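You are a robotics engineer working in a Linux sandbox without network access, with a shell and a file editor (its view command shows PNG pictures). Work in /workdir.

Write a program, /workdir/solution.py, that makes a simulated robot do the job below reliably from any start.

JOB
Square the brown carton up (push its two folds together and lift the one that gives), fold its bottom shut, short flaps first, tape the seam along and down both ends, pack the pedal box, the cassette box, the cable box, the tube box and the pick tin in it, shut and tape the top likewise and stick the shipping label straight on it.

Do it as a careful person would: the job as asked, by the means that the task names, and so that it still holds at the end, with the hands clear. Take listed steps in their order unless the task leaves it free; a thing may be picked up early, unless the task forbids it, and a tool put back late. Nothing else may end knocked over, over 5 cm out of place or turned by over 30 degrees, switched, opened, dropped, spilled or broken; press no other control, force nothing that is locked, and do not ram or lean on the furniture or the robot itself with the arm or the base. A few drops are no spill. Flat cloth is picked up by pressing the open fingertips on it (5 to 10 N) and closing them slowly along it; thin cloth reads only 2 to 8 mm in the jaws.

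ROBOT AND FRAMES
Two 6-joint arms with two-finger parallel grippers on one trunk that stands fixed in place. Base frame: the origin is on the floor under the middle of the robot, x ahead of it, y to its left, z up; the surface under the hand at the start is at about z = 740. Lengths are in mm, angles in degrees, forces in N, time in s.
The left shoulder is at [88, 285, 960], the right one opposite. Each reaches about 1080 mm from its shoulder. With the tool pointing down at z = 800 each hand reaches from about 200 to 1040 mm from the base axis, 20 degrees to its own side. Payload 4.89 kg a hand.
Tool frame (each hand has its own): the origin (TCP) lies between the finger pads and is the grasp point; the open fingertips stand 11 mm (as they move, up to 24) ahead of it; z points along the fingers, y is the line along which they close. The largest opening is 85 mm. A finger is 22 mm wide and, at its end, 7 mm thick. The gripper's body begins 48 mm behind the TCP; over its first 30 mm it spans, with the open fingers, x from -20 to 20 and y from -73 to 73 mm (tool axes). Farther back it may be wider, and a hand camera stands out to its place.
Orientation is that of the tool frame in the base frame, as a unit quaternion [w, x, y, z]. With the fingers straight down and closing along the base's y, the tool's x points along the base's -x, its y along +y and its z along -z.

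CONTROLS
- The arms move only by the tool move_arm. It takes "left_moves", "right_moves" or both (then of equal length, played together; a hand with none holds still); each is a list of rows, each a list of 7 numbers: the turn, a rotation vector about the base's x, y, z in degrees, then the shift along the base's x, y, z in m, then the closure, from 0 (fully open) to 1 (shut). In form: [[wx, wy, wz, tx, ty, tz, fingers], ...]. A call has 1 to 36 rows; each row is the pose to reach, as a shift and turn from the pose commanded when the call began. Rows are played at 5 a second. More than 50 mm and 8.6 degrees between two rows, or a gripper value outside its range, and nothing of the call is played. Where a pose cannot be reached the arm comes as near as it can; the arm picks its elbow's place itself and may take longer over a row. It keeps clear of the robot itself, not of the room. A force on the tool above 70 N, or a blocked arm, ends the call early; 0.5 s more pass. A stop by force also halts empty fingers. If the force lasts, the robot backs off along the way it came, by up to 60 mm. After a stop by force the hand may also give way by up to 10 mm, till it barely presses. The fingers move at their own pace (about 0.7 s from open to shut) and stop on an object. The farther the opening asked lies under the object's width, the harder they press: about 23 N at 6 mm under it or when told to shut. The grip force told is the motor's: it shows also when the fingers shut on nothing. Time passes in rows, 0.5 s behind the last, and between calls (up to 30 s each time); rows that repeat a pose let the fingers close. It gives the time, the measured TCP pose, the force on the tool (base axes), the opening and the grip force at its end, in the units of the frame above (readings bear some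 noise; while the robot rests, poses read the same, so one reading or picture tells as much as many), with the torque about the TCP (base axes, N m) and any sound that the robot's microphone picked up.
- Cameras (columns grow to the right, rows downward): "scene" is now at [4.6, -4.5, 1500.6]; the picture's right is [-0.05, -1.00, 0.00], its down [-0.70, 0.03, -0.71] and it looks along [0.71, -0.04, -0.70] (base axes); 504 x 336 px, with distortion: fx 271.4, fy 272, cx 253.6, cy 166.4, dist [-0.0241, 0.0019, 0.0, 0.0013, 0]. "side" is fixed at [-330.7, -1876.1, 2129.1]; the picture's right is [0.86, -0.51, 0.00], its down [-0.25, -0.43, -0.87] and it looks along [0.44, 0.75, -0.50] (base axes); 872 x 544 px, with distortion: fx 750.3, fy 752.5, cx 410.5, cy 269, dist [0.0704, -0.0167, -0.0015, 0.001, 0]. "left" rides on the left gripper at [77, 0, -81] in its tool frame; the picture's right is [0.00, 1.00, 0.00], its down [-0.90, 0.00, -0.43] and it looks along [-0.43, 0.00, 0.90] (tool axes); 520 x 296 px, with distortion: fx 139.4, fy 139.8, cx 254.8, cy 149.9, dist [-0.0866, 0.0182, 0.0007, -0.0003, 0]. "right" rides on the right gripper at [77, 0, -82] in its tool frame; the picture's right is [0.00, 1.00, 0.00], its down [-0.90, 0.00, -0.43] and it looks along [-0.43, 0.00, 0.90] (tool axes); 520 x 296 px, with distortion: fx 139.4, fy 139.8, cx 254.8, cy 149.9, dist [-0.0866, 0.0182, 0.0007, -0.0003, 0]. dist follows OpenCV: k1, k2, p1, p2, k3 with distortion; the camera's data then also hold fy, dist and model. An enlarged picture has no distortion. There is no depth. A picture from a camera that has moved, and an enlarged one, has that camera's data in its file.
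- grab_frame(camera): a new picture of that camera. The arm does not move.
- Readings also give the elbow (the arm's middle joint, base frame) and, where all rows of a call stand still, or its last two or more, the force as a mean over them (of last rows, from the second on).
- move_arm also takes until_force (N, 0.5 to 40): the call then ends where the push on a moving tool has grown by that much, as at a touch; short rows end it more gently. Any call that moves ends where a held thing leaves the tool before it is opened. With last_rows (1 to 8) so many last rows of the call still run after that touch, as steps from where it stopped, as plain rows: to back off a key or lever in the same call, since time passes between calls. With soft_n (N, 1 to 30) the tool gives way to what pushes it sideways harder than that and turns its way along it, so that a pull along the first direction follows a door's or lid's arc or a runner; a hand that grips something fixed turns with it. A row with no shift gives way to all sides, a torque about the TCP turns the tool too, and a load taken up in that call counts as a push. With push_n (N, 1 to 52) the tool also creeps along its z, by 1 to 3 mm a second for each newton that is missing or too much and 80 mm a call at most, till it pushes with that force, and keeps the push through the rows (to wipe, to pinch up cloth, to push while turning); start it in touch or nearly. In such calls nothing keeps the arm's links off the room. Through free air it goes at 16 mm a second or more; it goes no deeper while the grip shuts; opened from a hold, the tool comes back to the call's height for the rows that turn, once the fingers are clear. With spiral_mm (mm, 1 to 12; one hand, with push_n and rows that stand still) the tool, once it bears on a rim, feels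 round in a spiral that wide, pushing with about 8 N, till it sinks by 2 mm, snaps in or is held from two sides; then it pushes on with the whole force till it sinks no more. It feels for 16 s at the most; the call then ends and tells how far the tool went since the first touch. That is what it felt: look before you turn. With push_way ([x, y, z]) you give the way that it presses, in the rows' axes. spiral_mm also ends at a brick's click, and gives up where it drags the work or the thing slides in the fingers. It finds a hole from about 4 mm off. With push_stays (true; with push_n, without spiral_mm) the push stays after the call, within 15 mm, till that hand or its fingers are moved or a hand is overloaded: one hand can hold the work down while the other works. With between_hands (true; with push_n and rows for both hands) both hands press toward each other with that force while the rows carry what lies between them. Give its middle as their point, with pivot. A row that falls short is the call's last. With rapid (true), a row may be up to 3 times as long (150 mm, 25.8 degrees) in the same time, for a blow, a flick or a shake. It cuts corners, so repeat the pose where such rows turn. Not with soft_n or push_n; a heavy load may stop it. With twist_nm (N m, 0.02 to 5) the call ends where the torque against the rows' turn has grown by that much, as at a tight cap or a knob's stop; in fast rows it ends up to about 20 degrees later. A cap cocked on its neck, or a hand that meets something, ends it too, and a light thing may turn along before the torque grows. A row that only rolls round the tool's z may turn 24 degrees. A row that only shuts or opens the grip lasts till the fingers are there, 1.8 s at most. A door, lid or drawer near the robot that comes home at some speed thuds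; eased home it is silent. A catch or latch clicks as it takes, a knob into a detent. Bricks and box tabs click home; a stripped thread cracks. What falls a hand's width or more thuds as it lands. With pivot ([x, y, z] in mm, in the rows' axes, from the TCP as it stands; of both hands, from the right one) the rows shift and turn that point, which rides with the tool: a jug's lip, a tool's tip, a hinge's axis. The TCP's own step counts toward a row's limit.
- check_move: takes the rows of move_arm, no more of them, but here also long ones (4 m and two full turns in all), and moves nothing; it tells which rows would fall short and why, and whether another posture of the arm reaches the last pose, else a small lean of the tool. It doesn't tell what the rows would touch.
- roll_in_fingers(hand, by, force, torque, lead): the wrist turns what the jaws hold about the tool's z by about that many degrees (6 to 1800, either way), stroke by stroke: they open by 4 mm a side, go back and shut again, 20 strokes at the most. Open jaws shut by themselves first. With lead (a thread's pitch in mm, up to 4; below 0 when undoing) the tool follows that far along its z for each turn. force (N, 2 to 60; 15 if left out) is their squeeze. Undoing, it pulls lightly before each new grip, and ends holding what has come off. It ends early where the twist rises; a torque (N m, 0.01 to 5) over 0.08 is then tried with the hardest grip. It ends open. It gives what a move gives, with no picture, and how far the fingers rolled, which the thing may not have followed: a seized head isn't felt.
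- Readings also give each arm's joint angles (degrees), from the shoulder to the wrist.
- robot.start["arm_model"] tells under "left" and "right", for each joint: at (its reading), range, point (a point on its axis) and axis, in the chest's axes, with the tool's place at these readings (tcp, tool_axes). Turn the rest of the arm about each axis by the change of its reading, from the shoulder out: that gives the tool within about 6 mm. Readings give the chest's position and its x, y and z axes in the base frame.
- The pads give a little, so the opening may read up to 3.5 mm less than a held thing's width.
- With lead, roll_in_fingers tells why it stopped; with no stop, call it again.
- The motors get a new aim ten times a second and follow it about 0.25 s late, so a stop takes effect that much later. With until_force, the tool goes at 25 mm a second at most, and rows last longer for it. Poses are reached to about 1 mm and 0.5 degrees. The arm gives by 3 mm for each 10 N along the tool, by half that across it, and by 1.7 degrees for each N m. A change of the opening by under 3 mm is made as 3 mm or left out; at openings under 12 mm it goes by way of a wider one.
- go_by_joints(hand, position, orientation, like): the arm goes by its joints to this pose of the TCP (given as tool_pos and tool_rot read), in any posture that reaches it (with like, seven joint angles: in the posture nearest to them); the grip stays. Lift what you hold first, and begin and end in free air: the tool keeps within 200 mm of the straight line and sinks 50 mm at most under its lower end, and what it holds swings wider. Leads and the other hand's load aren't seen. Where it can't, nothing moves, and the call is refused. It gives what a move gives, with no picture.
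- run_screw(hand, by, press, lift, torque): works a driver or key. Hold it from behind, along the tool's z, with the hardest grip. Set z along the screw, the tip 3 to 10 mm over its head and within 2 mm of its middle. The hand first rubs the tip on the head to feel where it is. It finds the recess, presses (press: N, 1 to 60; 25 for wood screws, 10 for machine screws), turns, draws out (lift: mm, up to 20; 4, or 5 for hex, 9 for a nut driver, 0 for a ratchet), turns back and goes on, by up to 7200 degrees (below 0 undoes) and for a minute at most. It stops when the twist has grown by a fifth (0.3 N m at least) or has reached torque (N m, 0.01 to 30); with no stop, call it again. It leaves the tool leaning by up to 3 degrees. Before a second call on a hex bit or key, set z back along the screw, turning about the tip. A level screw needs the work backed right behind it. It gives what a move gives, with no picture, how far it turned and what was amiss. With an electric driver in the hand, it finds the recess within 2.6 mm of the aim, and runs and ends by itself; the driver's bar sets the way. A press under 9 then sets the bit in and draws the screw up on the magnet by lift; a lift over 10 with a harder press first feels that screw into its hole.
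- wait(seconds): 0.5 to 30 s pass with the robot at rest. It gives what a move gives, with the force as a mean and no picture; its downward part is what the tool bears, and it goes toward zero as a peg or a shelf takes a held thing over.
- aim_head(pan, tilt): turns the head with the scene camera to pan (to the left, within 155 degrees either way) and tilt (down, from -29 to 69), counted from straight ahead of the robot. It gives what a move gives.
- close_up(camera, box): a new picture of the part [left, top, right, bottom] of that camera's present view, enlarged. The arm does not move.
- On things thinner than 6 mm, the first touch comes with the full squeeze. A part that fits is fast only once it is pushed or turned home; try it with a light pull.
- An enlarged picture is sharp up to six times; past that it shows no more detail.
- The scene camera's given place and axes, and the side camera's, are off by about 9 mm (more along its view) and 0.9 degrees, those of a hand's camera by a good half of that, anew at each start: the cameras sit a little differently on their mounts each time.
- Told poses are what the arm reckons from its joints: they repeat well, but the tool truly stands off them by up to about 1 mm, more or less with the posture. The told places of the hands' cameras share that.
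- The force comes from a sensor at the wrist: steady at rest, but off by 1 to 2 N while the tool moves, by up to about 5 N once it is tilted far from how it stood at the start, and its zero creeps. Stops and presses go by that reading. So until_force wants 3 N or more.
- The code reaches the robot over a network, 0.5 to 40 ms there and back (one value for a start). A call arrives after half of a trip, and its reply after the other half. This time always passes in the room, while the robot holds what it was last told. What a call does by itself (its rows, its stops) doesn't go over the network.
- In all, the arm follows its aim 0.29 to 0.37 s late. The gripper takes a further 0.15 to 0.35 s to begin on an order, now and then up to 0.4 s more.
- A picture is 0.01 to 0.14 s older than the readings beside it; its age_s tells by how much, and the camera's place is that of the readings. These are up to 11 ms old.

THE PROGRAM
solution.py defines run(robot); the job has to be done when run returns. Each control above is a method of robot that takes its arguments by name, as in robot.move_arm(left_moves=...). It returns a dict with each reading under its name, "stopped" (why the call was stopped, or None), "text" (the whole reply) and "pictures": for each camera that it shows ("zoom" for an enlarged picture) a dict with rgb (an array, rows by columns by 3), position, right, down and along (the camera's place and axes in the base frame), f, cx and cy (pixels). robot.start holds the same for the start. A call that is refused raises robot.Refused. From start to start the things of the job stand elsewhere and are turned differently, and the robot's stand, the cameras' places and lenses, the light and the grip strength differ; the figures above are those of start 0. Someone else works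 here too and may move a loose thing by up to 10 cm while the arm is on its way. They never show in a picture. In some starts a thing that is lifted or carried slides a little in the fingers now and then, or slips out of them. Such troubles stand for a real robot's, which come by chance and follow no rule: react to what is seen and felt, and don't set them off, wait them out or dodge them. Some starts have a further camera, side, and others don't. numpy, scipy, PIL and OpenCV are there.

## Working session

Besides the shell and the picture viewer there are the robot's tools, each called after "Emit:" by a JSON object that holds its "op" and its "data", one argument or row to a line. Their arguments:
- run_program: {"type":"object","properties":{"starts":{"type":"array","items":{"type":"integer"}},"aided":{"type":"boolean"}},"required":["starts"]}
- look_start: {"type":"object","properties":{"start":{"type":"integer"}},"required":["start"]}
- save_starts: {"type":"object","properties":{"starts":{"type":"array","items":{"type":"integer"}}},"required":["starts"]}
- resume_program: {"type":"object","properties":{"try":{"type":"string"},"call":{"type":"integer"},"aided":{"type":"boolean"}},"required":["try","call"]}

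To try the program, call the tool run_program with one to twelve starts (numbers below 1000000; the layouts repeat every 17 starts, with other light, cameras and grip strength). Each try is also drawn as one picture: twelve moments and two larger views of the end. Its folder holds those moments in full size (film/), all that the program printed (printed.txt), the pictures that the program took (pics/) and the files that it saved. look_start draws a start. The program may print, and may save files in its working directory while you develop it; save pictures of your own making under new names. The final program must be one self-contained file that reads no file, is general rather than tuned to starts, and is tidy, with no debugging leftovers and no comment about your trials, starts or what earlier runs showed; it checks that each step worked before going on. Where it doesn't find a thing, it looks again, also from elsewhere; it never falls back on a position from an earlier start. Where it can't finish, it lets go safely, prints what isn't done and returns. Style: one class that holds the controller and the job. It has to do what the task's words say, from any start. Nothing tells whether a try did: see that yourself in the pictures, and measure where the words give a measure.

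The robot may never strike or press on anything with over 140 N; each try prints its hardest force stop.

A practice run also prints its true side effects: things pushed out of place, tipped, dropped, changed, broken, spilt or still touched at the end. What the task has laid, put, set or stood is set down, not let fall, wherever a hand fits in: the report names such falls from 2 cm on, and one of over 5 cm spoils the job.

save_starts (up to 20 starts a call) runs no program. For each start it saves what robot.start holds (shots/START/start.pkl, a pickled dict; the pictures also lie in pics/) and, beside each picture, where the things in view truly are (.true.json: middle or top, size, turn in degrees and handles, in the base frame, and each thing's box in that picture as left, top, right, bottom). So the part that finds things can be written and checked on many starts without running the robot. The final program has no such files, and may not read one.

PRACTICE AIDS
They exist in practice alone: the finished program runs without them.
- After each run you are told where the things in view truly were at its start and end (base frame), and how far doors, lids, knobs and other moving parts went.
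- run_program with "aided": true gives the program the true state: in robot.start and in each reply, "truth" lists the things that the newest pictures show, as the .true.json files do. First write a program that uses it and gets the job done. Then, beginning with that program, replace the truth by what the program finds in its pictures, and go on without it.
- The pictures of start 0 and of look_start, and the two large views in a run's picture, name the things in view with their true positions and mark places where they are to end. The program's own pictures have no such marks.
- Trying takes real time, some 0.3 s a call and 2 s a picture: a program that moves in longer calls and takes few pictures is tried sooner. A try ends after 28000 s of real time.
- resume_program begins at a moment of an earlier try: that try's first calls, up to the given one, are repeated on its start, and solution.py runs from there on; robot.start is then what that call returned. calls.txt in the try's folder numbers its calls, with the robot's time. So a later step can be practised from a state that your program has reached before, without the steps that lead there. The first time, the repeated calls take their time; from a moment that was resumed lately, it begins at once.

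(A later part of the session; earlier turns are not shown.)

```bash
cd /workdir && ls
```

```text
__pycache__
dev.py
grip.pkl
kin.py
lib.py
packer.py
pics
runs
shots
solution.py
src
stages.py
start0
tmp
tools
```

```bash
cd /workdir && cat src/1_head.py
```

```text
"""Erect, tape, pack and label a carton with two arms.

Lengths are in mm, angles in degrees and forces in N. Heights count from the table top. The carton's
own frame has its origin on the table under its middle, x across the carton (away from the robot)
and y along its seam.
"""
from collections import namedtuple
from itertools import combinations, permutations, product

import cv2
import numpy as np
from scipy.ndimage import distance_transform_edt, map_coordinates
from scipy.optimize import least_squares
from scipy.spatial.transform import Rotation

X, Y, Z = np.eye(3)
LEFT, RIGHT, SCENE = "left", "right", "scene"
FLAT, CARTON, GUN, LABEL = "flat carton", "carton", "tape gun", "label"
SIDE = {LEFT: 1, RIGHT: -1}
SHOULDER = {LEFT: np.array([60.0, 420.0, 0.0]), RIGHT: np.array([60.0, -420.0, 0.0])}
OPEN, SHUT = 85.0, 0.0
TRAVEL = 300.0  # the height at which the hands pass over everything
AREAS = np.array([[730.0, 400.0, 0.0], [730.0, 0.0, 0.0], [730.0, -400.0, 0.0]])  # the table, in three looks

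TRAY_FLOOR, LABEL_LEVEL, LABEL_SIZE = 4.0, 75.0, (160.0, 70.0, 0.0)

HALF_LENGTH, HALF_WIDTH, CARD, FLAP = 114.0, 78.0, 4.0, 75.0
FLAT_HALF_LENGTH, FLAT_HALF_WIDTH, SLOT_PLACE = 184.0, 126.0, 36.0
LYING, BOTTOM_UP, UPRIGHT = 78.0, 126.0, 52.5  # heights of the walls' middle
HINGE, LID = 47.0, 53.0  # the short flaps' hinges and the shut top, over the walls' middle
WORK_YAW = 50.0  # the carton's heading at which both arms reach all of its faces

# The tape gun's frame: origin in the handle, x toward the nose, z up as it lies on the table.
GUN_LEVEL = 29.0
GUN_HUB, GUN_ROLLER = np.array([128.0, 29.0, 30.0]), np.array([233.0, -33.0, 0.0])

# Ranges of hue, each with its least saturation, once the wood is balanced to WOOD.
WOOD = np.array([182.0, 145.0, 103.0])
COLOURS = {"purple": [(245, 310, 0.2)], "teal": [(150, 205, 0.2)], "red": [(335, 369, 0.2)],
           "orange": [(9, 21, 0.5), (21, 31, 0.68)], "yellow": [(38, 44, 0.55), (44, 66, 0.3)]}

# along: the item's middle along the carton; lean: the hand's lean that keeps it off the end wall;
# on: the height that the item is set down on; depth: how far the fingers reach down its sides.
Item = namedtuple("Item", "name colour size along lean on depth")
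ITEMS = [Item("pedal box", "purple", (110, 55, 40), 63, 15, 8, 28),
         Item("cassette box", "teal", (112, 36, 72), -84, -18, 8, 25),
         Item("cable box", "orange", (90, 50, 30), 66, 15, 48, 18),
         Item("tube box", "red", (85, 36, 36), -13, 0, 4, 14),
         Item("pick tin", "yellow", (57, 40, 22), -13, 0, 40, 16)]

Pose = namedtuple("Pose", "p R opening", defaults=(None, None, None))  # None: stays as it is
Place = namedtuple("Place", "p yaw")
Found = namedtuple("Found", "place size fit")
Sight = namedtuple("Sight", "spot span least_fit hand areas")  # how and where to look for a thing
Hold = namedtuple("Hold", "x y yaw level pitch gap")  # the carton between the two hands
View = namedtuple("View", "rgb origin axes f centre")


# ---------------------------------------------------------------------------------------- geometry

def vec(*values):
    return np.array(values, float)


def sin(angle):
    return np.sin(np.radians(angle))


def cos(angle):
    return np.cos(np.radians(angle))


def wrap(angle, period=360):
    return (angle + period / 2) % period - period / 2


def rot(axis, angle):
    return Rotation.from_rotvec(axis * np.radians(angle)).as_matrix()


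def rotvec(R):
    return np.degrees(Rotation.from_matrix(R).as_rotvec())


def turned(vector):
    return Rotation.from_rotvec(np.radians(vector)).as_matrix()


def down(yaw=0.0):
    """Fingers straight down; at yaw 0 they close along y and the camera is on the robot's side."""
    return rot(Z, yaw) @ np.diag([-1.0, 1.0, -1.0])


def at(place, points):
    """Points of a thing's own frame in the base frame."""
    return place.p + np.asarray(points, float) @ rot(Z, place.yaw).T


def shifted(pose, shift):
    return pose._replace(p=pose.p + shift)


def placed(frame, pose):
    """A pose given in a thing's own frame, in the base frame."""
    if frame is None:
        return pose
    return Pose(None if pose.p is None else at(frame, pose.p),
                None if pose.R is None else rot(Z, frame.yaw) @ pose.R, pose.opening)


def completed(pose, before):
    return Pose(*(old if new is None else new for new, old in zip(pose, before)))


def distance(a, b):
    return np.linalg.norm(a.p - b.p)


def angle_between(a, b):
    return np.linalg.norm(rotvec(b.R @ a.R.T))


def between(a, b, share):
    return Pose(a.p + (b.p - a.p) * share, turned(rotvec(b.R @ a.R.T) * share) @ a.R,
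                a.opening + (b.opening - a.opening) * share)


def same_place(a, b):
    return distance(a, b) < 8 and abs(wrap(a.yaw - b.yaw, 180)) < 5


def reachable(hand, point):
    """The point, drawn toward the shoulder as far as a raised hand needs it."""
    away = (point - SHOULDER[hand]) * vec(1, 1, 0)
    return point - away * max(0.0, 1 - 780 / np.linalg.norm(away))


def tip_reach(opening):
    """How far the fingertips stand ahead of the TCP."""
    return np.sqrt(57.5 ** 2 - (opening / 2 - 5.7) ** 2) - 33


def tips_at(point, R, opening=0.0, offset=(0.0, 0.0)):
    """The pose with the middle of the fingertips, or a spot beside it, at a point."""
    return Pose(point - R @ vec(*offset, tip_reach(opening)), R, opening)


def touching(point, normal, R, opening=0.0):
    """The pose whose foremost fingertip corner lies in the plane through the point."""
    foremost = 11 * abs(normal @ R[:, 0]) + (opening / 2 + 7) * abs(normal @ R[:, 1])
    return tips_at(point - normal * foremost, R, opening)


def block(size, middle=(0, 0, 0)):
    return np.array(list(product((-0.5, 0.5), repeat=3))) * size + middle


def line(start, end, spacing=4.0):
    start, end = vec(*start), vec(*end)
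    return np.linspace(start, end, max(2, int(np.linalg.norm(end - start) / spacing)))


def outline(half_x, half_y, spacing):
    corners = [(half_x, half_y, 0), (-half_x, half_y, 0), (-half_x, -half_y, 0), (half_x, -half_y, 0)]
    return np.vstack([line(corners[i - 1], corners[i], spacing) for i in range(4)])


def climb(score, start, steps, halvings=4):
    """The nearest peak of a score, by a pattern search."""
    best, steps = vec(*start), vec(*steps)
    top = score(best)
    for _ in range(halvings + 1):
        for _ in range(30):
            trials = [best + sign * step for step in np.diag(steps) for sign in (1, -1)]
            scores = [score(trial) for trial in trials]
            if max(scores) <= top:
                break
            best, top = trials[int(np.argmax(scores))], max(scores)
        steps = steps / 2
    return best, top


# ------------------------------------------------------------------ poses in the carton's own frame

def on_fold(hand, y, z, lean=15.0):
    """Shut fingers that lean outward, with their inner edge at a fold of the flat carton."""
    return tips_at(vec(0, SIDE[hand] * y, z), rot(X, -SIDE[hand] * lean) @ down(), SHUT, (0, -7 * SIDE[hand]))


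def on_end_wall(hand, level, pitch, gap):
    """Open fingertips on an end wall; at pitch 0 the hand comes from above, at -90 from the robot."""
    R = rot(Y, pitch) @ rot(X, -30 * SIDE[hand]) @ down(-90 * SIDE[hand])
    return tips_at(vec(0, SIDE[hand] * gap, level), R, OPEN, (-11, 0))


def on_flap(hinge, outward, angle, radius):
    """A point on the outer face of a flap that is folded in by an angle, and the way into that face."""
    inward = -outward * cos(angle) - Z * sin(angle)
    return hinge + (Z * cos(angle) - outward * sin(angle)) * radius - inward * CARD, inward


def on_seam(top, height):
    """Two fingertips, one on each long flap."""
    return tips_at(vec(0, 40, top + height), rot(X, -25) @ down(-90), 40, (11, 0))


def beside_seam(top, height):
    """Shut fingers on the far long flap, clear of the tape gun's way."""
    return touching(vec(58, 45, top + height), -Z, rot(Z, 30) @ rot(Y, 55) @ down())


def gun_grip(pitch=48.0):
    """The hand on the tape gun's handle, in the gun's frame; pitched so that the handle bears on the palm."""
    return Pose(vec(45, 0, 2), rot(Y, -pitch) @ down(180))


def with_roller_at(grip, y, z, lean):
    """The hand that has the gun's roller over the seam, its handle leaning the way that the tape runs."""
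    axes = rot(X, -lean) @ np.column_stack([-Z, -Y, -X])
    return Pose(vec(0, y, z) + axes @ (grip.p - GUN_ROLLER), axes @ grip.R)


def pinching(heading, pitch):
    """Fingers that point along a heading, pitched down, and close on a level sheet."""
    return rot(Z, heading) @ rot(Y, pitch) @ np.column_stack([Y, Z, X])


# ---------------------------------------------------------------------------------------- pictures

def remounted(view, error):
    """The view from a camera that sits off its told place by a shift and a turn."""
    return view._replace(origin=view.origin + view.axes @ error[:3], axes=view.axes @ turned(error[3:]))


def project(view, points):
    local = (np.asarray(points, float) - view.origin) @ view.axes
    return view.centre + view.f * local[..., :2] / np.maximum(local[..., 2:], 1.0)


def on_level(view, pixels, level):
    """Where the rays of some pixels meet a height."""
    flat = (np.asarray(pixels, float) - view.centre) / view.f
    rays = np.concatenate([flat, np.ones_like(flat[..., :1])], -1) @ view.axes.T
    return view.origin + rays * (level - view.origin[2]) / rays[..., 2:]


def sample(view, image, points):
    """The values of an image that belongs to the view, at a list or a grid of points."""
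    pixels = project(view, points).astype(np.float32)
    values = cv2.remap(image, pixels[None] if pixels.ndim == 2 else pixels, None, cv2.INTER_LINEAR)
    return values[0] if pixels.ndim == 2 else values


def grid(half_x, half_y, spacing):
    """Level points with an odd number of rows (along x) and columns (along y)."""
    x, y = (np.arange(-round(half / spacing), round(half / spacing) + 1) * spacing for half in (half_x, half_y))
    return np.stack(np.broadcast_arrays(x[:, None], y, 0.0), -1)


def blur(image, sigma):
    return cv2.GaussianBlur(image, (0, 0), sigma)


def morph(mask, operation, size):
    kernel = cv2.getStructuringElement(cv2.MORPH_ELLIPSE, (size, size))
    return cv2.morphologyEx(mask.astype(np.uint8), operation, kernel) > 0


def hsv(rgb):
    return np.moveaxis(cv2.cvtColor(blur(rgb, 0.7), cv2.COLOR_RGB2HSV), -1, 0)


def coloured(rgb, colour):
    hue, saturation, value = hsv(rgb)
    if colour == "white":
        return (saturation < 0.26) & (value > 100)
    if colour == "wood":
        return (hue > 18) & (hue < 43) & (saturation > 0.26) & (saturation < 0.68) & (value > 45)
    return (value > 28) & np.any([((hue - low) % 360 < high - low) & (saturation > least)
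                                  for low, high, least in COLOURS[colour]], 0)


def blobs(mask, count):
    """The largest patches of a mask, with the print on them filled in."""
    mask = morph(morph(mask, cv2.MORPH_OPEN, 2), cv2.MORPH_CLOSE, 5)
    contours = cv2.findContours(mask.astype(np.uint8), cv2.RETR_EXTERNAL, cv2.CHAIN_APPROX_SIMPLE)[0]
    largest = sorted(contours, key=cv2.contourArea, reverse=True)[:count]
    return [cv2.drawContours(np.zeros(mask.shape, np.uint8), [contour], 0, 1, -1) > 0
            for contour in largest if cv2.contourArea(contour) > 60]


def silhouette(view, solids):
    canvas = np.zeros(view.rgb.shape[:2], np.uint8)
    for corners in solids:
        pixels = np.clip(project(view, corners) * 16, -3e4, 3e4).astype(np.int32)
        cv2.fillConvexPoly(canvas, cv2.convexHull(pixels), 1, cv2.LINE_8, 4)
    return canvas > 0


def fit_solids(view, mask, hidden, solids, starts):
    """The place at which convex solids cover a mask best, and the share that they have in common."""
    seen, level = ~hidden | mask, starts[0].p[2]

    def overlap(state):
        place = Place(vec(state[0], state[1], level), state[2])
        shape = silhouette(view, [at(place, solid) for solid in solids])
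        return np.count_nonzero(shape & mask) / np.count_nonzero(shape & seen | mask)

    rough = [climb(overlap, (*start.p[:2], start.yaw), (8, 8, 10), 0) for start in starts]
    state, fit = climb(overlap, max(rough, key=lambda result: result[1])[0], (4, 4, 4))
    return Place(vec(state[0], state[1], level), state[2]), fit


def middle_of(view, mask, level):
    return on_level(view, np.argwhere(mask).mean(0)[::-1], level)


def spot_block(view, colour, sizes, floor):
    """The block of this colour that stands on the floor, in whichever of the sizes fits best."""
    hidden = hsv(view.rgb)[2] < 28
    if colour != "white":
        for other in COLOURS.keys() - {colour}:
            hidden |= morph(coloured(view.rgb, other), cv2.MORPH_CLOSE, 7)
    found = []
    for mask, size in product(blobs(coloured(view.rgb, colour), 3), sizes):
        middle = middle_of(view, mask, floor + size[2] / 2)
        starts = [Place(middle, yaw) for yaw in (-60, -15, 30, 75)]
        if 0.4 < mask.sum() / (1 + silhouette(view, [middle + block(size)]).sum()) < 2:
            place, fit = fit_solids(view, mask, hidden, [block(size)], starts)
            found.append(Found(Place(place.p, wrap(place.yaw, 180)), size, fit))
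    return max(found, key=lambda one: one.fit, default=None)


def spot_item(view, item):
    """An item that stands on the tray: by its colour, then more exactly by its edges."""
    found = spot_block(view, item.colour, [item.size], TRAY_FLOOR)
    return found and found._replace(place=spot_box(view, found.place, found.size, 6, 3).place)


def spot_gun(view):
    """The tape gun on the table, by its red hub and handle."""
    hub = GUN_HUB + [(36 * cos(angle), 36 * sin(angle), 0) for angle in range(0, 360, 20)]
    handle = block((125, 19, 28))
    hidden, found = hsv(view.rgb)[2] < 28, []
    for hub_mask, handle_mask in permutations(blobs(coloured(view.rgb, "red"), 4), 2):
        grip = middle_of(view, handle_mask, GUN_LEVEL)
        x, y, _ = middle_of(view, hub_mask, GUN_LEVEL + GUN_HUB[2]) - grip
        if abs(np.hypot(x, y) - np.hypot(*GUN_HUB[:2])) < 30:
            yaw = np.degrees(np.arctan2(y, x) - np.arctan2(GUN_HUB[1], GUN_HUB[0]))
            place, fit = fit_solids(view, hub_mask | handle_mask, hidden, [hub, handle], [Place(grip, yaw)])
            found.append(Found(place, None, fit))
    return max(found, key=lambda one: one.fit, default=None)


def spot_flat_carton(view, around):
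    """The flat carton, by its outline: card is paler in colour than the wood around it.

    Its y points to the side of the two slots in its upper layer, and its bottom flaps to its -x.
    """
    level, spacing = 11.0, 4.0
    red, green, blue = np.moveaxis(np.log(blur(view.rgb, 1.0) + 4), -1, 0)
    pallor = 2 * (green - red) + blue - green
    brown = morph(coloured(view.rgb, "wood"), cv2.MORPH_OPEN, 5)
    weight = brown.astype(np.float32)
    pallor = np.where(brown, pallor - blur(pallor * weight, 30) / (blur(weight, 30) + 1e-3), 0).clip(-0.1, 0.1)
    rim = outline(FLAT_HALF_WIDTH, FLAT_HALF_LENGTH, spacing)
    outward = np.sign(rim) * (np.abs(rim) >= (FLAT_HALF_WIDTH, FLAT_HALF_LENGTH, 1))

    points = vec(*around[:2], level) + grid(460, 460, spacing)
    plan, best = blur(sample(view, pallor, points), 1.2), (-np.inf, None)
    for yaw in range(0, 180, 3):
        kernel = np.zeros((125, 125), np.float32)
        for sign in (1, -1):
            cells = np.round((rim - outward * 9 * sign) @ rot(Z, yaw).T / spacing).astype(int) + 62
            np.add.at(kernel, (cells[:, 0], cells[:, 1]), sign)
        response = cv2.filter2D(plan, -1, kernel, borderType=cv2.BORDER_CONSTANT)[60:-60, 60:-60]
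        if response.max() > best[0]:
            best = response.max(), (*points[60:-60, 60:-60].reshape(-1, 3)[response.argmax()][:2], yaw)
    pallor[~brown] = -0.1

    def contrast(state, width):
        place = Place(vec(*state[:2], level), state[2])
        return np.mean([sample(view, pallor, at(place, rim - outward * gap))
                        - sample(view, pallor, at(place, rim + outward * gap)) for gap in range(1, width, 2)], 0)

    state, _ = climb(lambda trial: contrast(trial, 6).sum(), best[1], (3, 3, 1.5))
    steps = contrast(state, 12) > 0.03
    fit = min(steps[(outward @ side) > 0].mean() for side in (X, Y, -X, -Y))

    grey = np.log(view.rgb.mean(2) + 8)
    dark = cv2.morphologyEx(blur(grey, 0.6), cv2.MORPH_BLACKHAT, np.ones((9, 9)))
    slots = np.vstack([grid(30, 8, 1) + vec(x, SLOT_PLACE, 0) for x in (-88, 88)])
    depths = [sample(view, dark, at(Place(vec(*state[:2], level), state[2] + flip), slots)).max(1).mean()
              for flip in (0, 180)]
    place = Place(vec(*state[:2], 0), wrap(state[2] + 180 * np.argmax(depths)))
    return Found(place, depths, fit if max(depths) > 1.5 * min(depths) else 0.0)


def facing_edges(view, place, size):
    """Short runs of four points along those edges of a box that the camera can see."""
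    eye, half, runs = (view.origin - place.p) @ rot(Z, place.yaw), vec(*size) / 2, []
    for a, b in combinations(block(size), 2):
        if np.count_nonzero(a != b) == 1 and np.any((a == b) & (eye * np.sign(a) > half)):
            runs.append(np.linspace(a, b, 4 * max(1, int(np.linalg.norm(b - a) / 18)) + 2)[1:-1].reshape(-1, 4, 3))
    return np.vstack(runs)


def spot_box(view, near, size, reach, swing):
    """A box within some reach and swing of a place, by the edges that it shows."""
    red, green, blue = np.moveaxis(np.log(view.rgb + 8), -1, 0)
    look, runs = np.dstack([green, 2 * (red - green), blue - green]), facing_edges(view, near, size)

    def edge_meter(sigma):
        smooth = blur(look, sigma) * sigma / 8
        slopes = [cv2.Sobel(smooth, -1, *order) for order in ((1, 0), (0, 1))]

        def meter(states):
            turns = Rotation.from_rotvec(np.radians(states[:, 2:]) * Z).as_matrix()
            middles = np.column_stack([states[:, :2], np.full(len(states), near.p[2])])
            points = runs.reshape(-1, 3) @ turns.transpose(0, 2, 1) + middles[:, None]
            pixels = project(view, points).reshape(len(states), -1, 4, 2)
            along = pixels[:, :, -1] - pixels[:, :, 0]
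            along /= np.linalg.norm(along, axis=-1, keepdims=True)
            dx, dy = (sample(view, slope, points).reshape(len(states), -1, 4, 3) for slope in slopes)
            across = dx.mean(2) * along[..., 1:] - dy.mean(2) * along[..., :1]
            return np.linalg.norm(across, axis=-1) / (np.sqrt((dx ** 2 + dy ** 2).sum(-1)).mean(-1) + 0.03)

        return meter

    shifts, swings = np.arange(-reach, reach + 1, 6.0), np.arange(-swing, swing + 1, 3.0)
    states = np.array(list(product(shifts, shifts, swings))) + (*near.p[:2], near.yaw)
    rough, fine = edge_meter(3.0), edge_meter(1.0)
    scores = np.concatenate([rough(part).mean(1) for part in np.array_split(states, len(states) // 2000 + 1)])
    state, _ = max((climb(lambda trial: fine(trial[None]).mean(), start, (2, 2, 1))
                    for start in states[np.argsort(-scores)[:5]]), key=lambda result: result[1])
    return Found(Place(vec(*state[:2], near.p[2]), state[2]), size, np.mean(fine(state[None]) > 0.3))


def match_patch(anchor, view, patch, half_size):
    """Where another view shows a level patch of the anchor view, or None."""
    spacing, search = 0.7, 45

    def detail(source, margin):
        plan = sample(source, source.rgb.mean(2), at(patch, grid(*(vec(*half_size) + margin), spacing)))
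        return blur(plan, 1.0) - blur(plan, 7.0)

    response = cv2.matchTemplate(detail(view, search), detail(anchor, 0), cv2.TM_CCOEFF_NORMED)
    _, peak, _, (column, row) = cv2.minMaxLoc(response)
    if peak < 0.5 or not (0 < row < response.shape[0] - 1 and 0 < column < response.shape[1] - 1):
        return None
    fine = [(before - after) / (2 * (before + after - 2 * peak))
            for before, _, after in (response[row - 1:row + 2, column], response[row, column - 1:column + 2])]
    shift = (vec(row, column) + fine - (vec(*response.shape) - 1) / 2) * spacing
    return at(patch, (*shift, 0))


def tape_cover(view, carton, top):
    """The shares of the seam, and of its way down the near end wall, that lie under tape."""
    red, _, blue = np.moveaxis(np.log(blur(view.rgb, 1.5) + 4), -1, 0)
    covers = []
    for way in (line((0, -105, top), (0, 105, top)), line((0, HALF_LENGTH, top - 10), (0, HALF_LENGTH, top - 38))):
        tape, card = (np.mean([sample(view, red - blue, at(carton, way + X * x)) for x in offsets], 0)
                      for offsets in ((-10, 10), (-48, 48)))
        covers.append(np.round(np.percentile(tape - card, (0, 10, 50)) * 100))
    return covers


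def mount_errors(marks, anchors, views):
    """The cameras' shifts and turns that bring their views of the marks together, or None."""
    errors = {camera: np.zeros(6) for camera in (SCENE, LEFT, RIGHT)}

    def misfits(values):
        trial = dict(zip(errors, values.reshape(3, 6)))
        gaps = [on_level(remounted(anchors[hand], trial[SCENE]), anchor_pixel, level)
                - on_level(remounted(view, trial[hand]), pixel, level)
                for hand, anchor_pixel, view, pixel, level in matches]
        return np.concatenate([gap[:2] for gap in gaps] + [values * np.tile([0.08] * 3 + [0.8] * 3, 3)])

    for _ in range(2):
        matches = []
        for hand in SIDE:
            anchor = remounted(anchors[hand], errors[SCENE])
            for (patch, half_size), view in product(marks[hand], views[hand]):
                pixel, level = project(anchors[hand], patch.p), patch.p[2]
                mounted = remounted(view, errors[hand])
                point = match_patch(anchor, mounted, patch._replace(p=on_level(anchor, pixel, level)), half_size)
                if point is not None:
                    matches.append((hand, pixel, view, project(mounted, point), level))
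        solution = least_squares(misfits, np.concatenate(list(errors.values())), loss="soft_l1")
        errors = dict(zip(errors, solution.x.reshape(3, 6)))
    close = np.linalg.norm(solution.fun[:-18].reshape(-1, 2), axis=1) < 2
    agreeing = [match[0] for match, good in zip(matches, close) if good]
    return errors if min(agreeing.count(hand) for hand in SIDE) >= 3 else None


def room_around(view, mask, discs):
    """A function that gives how far points on the table are from a mask and from some discs."""
    spacing, points = 5.0, AREAS[1] + grid(400, 500, 5.0)
    taken = sample(view, morph(mask, cv2.MORPH_OPEN, 3).astype(np.float32), points) > 0.5
    for middle, radius in discs:
        taken |= np.linalg.norm((points - middle)[..., :2], axis=-1) < radius
    room = spacing * (distance_transform_edt(~taken) - distance_transform_edt(taken))
    return lambda spots: map_coordinates(room, (np.atleast_2d(spots) - points[0, 0]).T[:2] / spacing,
                                         order=1, mode="nearest")


def front_edge(view):
    """Where the bright table top ends toward the robot."""
    points = vec(560, 0, 0) + grid(190, 250, 2.0)
    profile = np.median(sample(view, view.rgb.mean(2), points), 1)
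    steps = np.correlate(profile, np.repeat((-1, 1), 10), "valid")
    return points[np.argmax(steps) + 10, 0, 0]


def cramped(room, needed):
    return np.mean(np.maximum(needed - room, 0) ** 2)


def sliding_route(start, goal, crowding):
    """Places, at most 10 degrees apart, by which the flat carton gets to the goal with most room."""
    routes, shortest = [], wrap(goal.yaw - start.yaw)
    for turn in (shortest, shortest - 360 * np.sign(shortest)):
        count = int(max(abs(turn) / 10, distance(start, goal) / 40)) + 1
        route, total = [start], 0.0
        for index in range(1, count):
            yaw = start.yaw + turn * index / count
            straight = route[-1].p + (goal.p - route[-1].p) / (count + 1 - index)

            def cost(state):
                middle = vec(*state, 0)
                return crowding(Place(middle, yaw)) + np.sum(((middle - straight) / 12) ** 2)

            state, score = climb(lambda trial: -cost(trial), straight[:2], (16, 16), 2)
            route.append(Place(vec(*state, 0), yaw))
            total += 10 - score
        routes.append((total, route[1:] + [Place(goal.p, start.yaw + turn)]))
    return min(routes, key=lambda option: option[0])[1]
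```

```bash
cd /workdir && cat src/2_robot.py
```

```text
class CartonPacker:
    """The controller of both arms, and the job."""

    def __init__(self, robot):
        self.robot, self.state = robot, robot.start
        self.table = 740.0
        self.aim = {hand: self.pose(hand) for hand in SIDE}
        self.heard = ""
        self.lenses, self.gains = {}, {}
        self.mounts = {camera: np.zeros(6) for camera in (SCENE, LEFT, RIGHT)}
        self.places, self.height, self.hold = {}, 0.0, None
        self.sights = {item.name: Sight(lambda view, _, item=item: spot_item(view, item), 300, 0.72, LEFT, AREAS)
                       for item in ITEMS}
        self.sights.update({
            LABEL: Sight(lambda view, _: spot_block(view, "white", [LABEL_SIZE], LABEL_LEVEL),
                         340, 0.75, RIGHT, AREAS[::-1]),
            GUN: Sight(lambda view, _: spot_gun(view), 560, 0.7, RIGHT, AREAS[::-1]),
            FLAT: Sight(spot_flat_carton, 620, 0.4, RIGHT, AREAS[[1, 0, 2]]),
            CARTON: Sight(self.spot_carton, 560, 0.5, RIGHT, ())})

    # -------------------------------------------------------------------------------------- motion

    def call(self, control, **arguments):
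        reply = getattr(self.robot, control)(**arguments)
        if "left_tool_pos" in reply:
            self.state = reply
        self.heard += " ".join(row for row in reply["text"].splitlines() if "heard" in row)
        return reply

    def pose(self, hand):
        w, x, y, z = self.state[hand + "_tool_rot"]
        return Pose(vec(*self.state[hand + "_tool_pos"]) - Z * self.table,
                    Rotation.from_quat([x, y, z, w]).as_matrix(), self.state[hand + "_grip_width"])

    def force(self, hand):
        return vec(*self.state[hand + "_wrist_force"])

    def settle(self, *hands):
        """Count the next moves from where the hands are."""
        for hand in hands:
            self.aim[hand] = self.pose(hand)._replace(opening=self.aim[hand].opening)

    def rows(self, hand, poses):
        p, R, _ = self.aim[hand]
        return [[*rotvec(pose.R @ R.T).tolist(), *((pose.p - p) / 1000).tolist(),
                 float(np.clip(1 - pose.opening / OPEN, 0, 1))] for pose in poses]

    def move(self, left=(), right=(), frame=None, step=45.0, turn=8.0, **stops):
        """Take the hands through their way points, pair by pair. False if a touch ended the move."""
        ways = {hand: [placed(frame, pose) for pose in way]
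                for hand, way in ((LEFT, left), (RIGHT, right)) if way}
        paths = {hand: [self.aim[hand]] for hand in ways}
        for index in range(max(map(len, ways.values()))):
            legs = {hand: (paths[hand][-1], completed(way[min(index, len(way) - 1)], paths[hand][-1]))
                    for hand, way in ways.items()}
            count = int(np.ceil(max(max(distance(*leg) / step, angle_between(*leg) / turn, 1)
                                    for leg in legs.values()) - 1e-6))
            for hand, leg in legs.items():
                paths[hand] += [between(*leg, (row + 1) / count) for row in range(count)]
        for first in range(1, len(paths[next(iter(ways))]), 36):
            part = {hand: path[first:first + 36] for hand, path in paths.items()}
            rows = {hand + "_moves": self.rows(hand, poses) for hand, poses in part.items()}
            stopped = self.call("move_arm", **rows, **stops)["stopped"]
            self.aim.update({hand: poses[-1] for hand, poses in part.items()})
            short = [hand for hand in ways if distance(self.pose(hand), self.aim[hand]) > 15
                     or angle_between(self.pose(hand), self.aim[hand]) > 6]
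            if stopped or short:
                self.settle(*ways)
                if stopped and stops:
                    return False
                raise RuntimeError(stopped or f"the {short[0]} arm does not reach")
        return True

    def go(self, hand, *way, **options):
        return self.move(**{hand: way}, **options)

    def off(self, hand, shift):
        """The hand's present aim, shifted."""
        return shifted(self.aim[hand], shift)

    def grip(self, opening, *hands):
        self.move(**{hand: [Pose(opening=opening)] * 4 for hand in hands})

    def bear(self, hand, direction, force, unloaded, stiffness, travel):
        """Shift the hand along a direction until it pushes with about that force; gives the shift."""
        shift = 0.0
        for _ in range(6):
            missing = force - (unloaded - self.force(hand)) @ direction
            change = np.clip(shift + missing / stiffness, -travel, travel) - shift
            if abs(missing) < 0.25 * force or abs(change) < 0.3:
                break
            self.go(hand, self.off(hand, direction * change), Pose())
            shift += change
        return shift

    def park(self, *hands):
        """Up, and out of the scene camera's way."""
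        self.move(**{hand: [Pose(vec(*self.aim[hand].p[:2], max(self.aim[hand].p[2], TRAVEL - 40))),
                            Pose(vec(600, 560 * SIDE[hand], TRAVEL + 30), down()), Pose()] for hand in hands})
        self.settle(*hands)

    # ------------------------------------------------------------------------------------- looking

    def view_of(self, picture):
        return View(picture["rgb"].astype(np.float32), vec(*picture["position"]) - Z * self.table,
                    np.column_stack([picture[axis] for axis in ("right", "down", "along")]),
                    picture["f"], vec(picture["cx"], picture["cy"]))

    def look(self, camera, point, span):
        """A close-up about so wide around a point, in balanced colours."""
        if camera != SCENE or camera not in self.lenses:
            self.lenses[camera] = self.view_of(self.call("grab_frame", camera=camera)["pictures"][camera])
        whole = remounted(self.lenses[camera], self.mounts[camera])
        size = vec(*whole.rgb.shape[1::-1])
        half = size / 2 * min(1.0, whole.f * span / max(1.0, (point - whole.origin) @ whole.axes[:, 2]) / size[0])
        middle = np.clip(project(whole, point), half, size - half)
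        box = [round(edge) for edge in (*(middle - half), *(middle + half))]
        view = self.view_of(self.call("close_up", camera=camera, box=box)["pictures"]["zoom"])
        wood = view.rgb[coloured(view.rgb, "wood")]
        if camera not in self.gains and len(wood) > 5000:
            self.gains[camera] = (WOOD / np.median(wood, 0)).astype(np.float32)
        return remounted(view._replace(rgb=view.rgb * self.gains.get(camera, 1)), self.mounts[camera])

    def glance(self, name, camera=SCENE, point=None, width=0):
        """One look for a thing, by default where it was last; its place or None."""
        spot, span, least_fit, _, _ = self.sights[name]
        point = self.places[name].p if point is None else point
        found = spot(self.look(camera, point, max(width, span)), point)
        if found and width > span:
            found = spot(self.look(camera, found.place.p, span), found.place.p)
        if found and found.fit > least_fit:
            self.places[name] = found.place
            return found.place
        return None

    def find(self, name):
        """Look for a thing where it was last, then all over the table, then with a hand's camera."""
        _, _, _, hand, areas = self.sights[name]
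        last = [self.places[name].p] if name in self.places else []
        place = self.glance(name) if last else None
        for camera, point in product((SCENE, hand), (*last, *areas)):
            if place:
                break
            if camera == hand:
                self.park(hand)
                self.go(hand, Pose(reachable(hand, vec(*point[:2], TRAVEL + 30))), Pose())
            place = self.glance(name, camera, point, 700)
        if not place:
            raise RuntimeError(f"the {name} is nowhere to be seen")
        return place

    def approach(self, name, hover, *hands):
        """Bring hands near a thing, anew if it is moved meanwhile; gives its place."""
        place = self.find(name)
        for _ in range(4):
            hover(place)
            seen = self.glance(name)
            if seen and same_place(seen, place):
                return seen
            self.park(*hands)
            place, before = self.find(name), place
            if same_place(place, before):
                hover(place)
                return place
        raise RuntimeError(f"the {name} does not stay in its place")

    def spot_carton(self, view, point):
        """The erected carton, as high as it stands now."""
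        near = Place(vec(*point[:2], self.height / 2), self.places[CARTON].yaw)
        size = (2 * HALF_WIDTH, 2 * HALF_LENGTH, self.height)
        found = spot_box(view, near, size, 24, 6)
        if found.fit < 0.6:
            found = spot_box(view, near, size, 114, 30)
        return found._replace(place=Place(vec(*found.place.p[:2], 0), found.place.yaw))

    def survey(self):
        """Get the cameras and the table's height right."""
        self.park(LEFT, RIGHT)
        self.call("aim_head", pan=0, tilt=46)
        self.look(SCENE, AREAS[1], 900)
        self.calibrate()
        if abs(self.feel_table()) > 3:
            self.calibrate()
        self.gun_home = self.find(GUN)

    def feel_table(self):
        """Correct the table's height by a light touch beside the flat carton; gives the correction."""
        carton, (room, _, edge) = self.find(FLAT), self.map_table()
        spots = at(carton, outline(FLAT_HALF_WIDTH + 40, FLAT_HALF_LENGTH + 40, 10))
        spots = spots[spots[:, 0] > edge + 30]
        spot = spots[np.argmax(np.minimum(room(spots), 90) - np.linalg.norm(spots - AREAS[1], axis=1) / 3)]
        hand = LEFT if spot[1] > 0 else RIGHT
        self.go(hand, tips_at(reachable(hand, spot + Z * 200), down()), tips_at(spot + Z * 60, down()), Pose())
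        unloaded = self.force(hand)
        if self.go(hand, tips_at(spot - Z * 40, down()), step=10, until_force=4):
            raise RuntimeError("the table was not felt")
        self.bear(hand, -Z, 5, unloaded, 1.5, 8)
        correction = self.pose(hand).p[2] - tip_reach(SHUT)
        self.park(hand)
        self.table += correction
        self.settle(LEFT, RIGHT)
        self.lenses.clear()
        return correction

    def map_table(self):
        """How far points are from all things but the carton, and from the tall ones; the table's front edge."""
        gun, label = self.find(GUN), self.find(LABEL)
        discs = [(at(gun, (x, 0, 0)), 14) for x in range(-55, 80, 15)]
        discs += [(at(gun, GUN_HUB), 55), (at(gun, GUN_ROLLER), 20), (label.p, 85)]
        view = self.look(SCENE, AREAS[1], 1100)
        tall = np.any([coloured(view.rgb, colour) for colour in COLOURS], 0)
        return (room_around(view, tall | coloured(view.rgb, "white"), discs), room_around(view, tall, discs),
                front_edge(view))

    def landmarks(self):
        """Printed level patches for each hand's camera, as the scene camera sees them."""
        label = self.find(LABEL)
        return {LEFT: [(shifted(self.find(item.name), Z * item.size[2] / 2), vec(*item.size[:2]) / 2 - 3)
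                       for item in ITEMS],
                RIGHT: [(Place(at(label, (x, 0, 0)), label.yaw), vec(30, 40)) for x in (-35, 35)]}

    def calibrate(self):
        """Find how the cameras sit on their mounts, by comparing their views of the same print."""
        for _ in range(3):
            self.mounts = {camera: np.zeros(6) for camera in self.mounts}
            marks = self.landmarks()
            middles = {hand: np.mean([patch.p for patch, _ in marks[hand]], 0) for hand in SIDE}
            spans = {LEFT: 400, RIGHT: 300}
            anchors = {hand: self.look(SCENE, middles[hand], spans[hand]) for hand in SIDE}
            views = {hand: [] for hand in SIDE}
            for yaw, height, aside in ((-90, 220, 60), (0, 170, 0), (90, 120, -30)):
                self.move(**{hand: [Pose(reachable(hand, middle - down(yaw) @ vec(50, aside, 0)) + Z * height,
                                         down(yaw), OPEN), Pose()] for hand, middle in middles.items()})
                for hand in SIDE:
                    views[hand].append(self.look(hand, middles[hand], spans[hand] * (height + 100) / 280))
            self.park(LEFT, RIGHT)
            again = self.landmarks()
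            if all(distance(old[0], new[0]) < 6 for hand in SIDE for old, new in zip(marks[hand], again[hand])):
                mounts = mount_errors(marks, anchors, views)
                if mounts:
                    self.mounts = mounts
                    return
        raise RuntimeError("the cameras do not agree")
```

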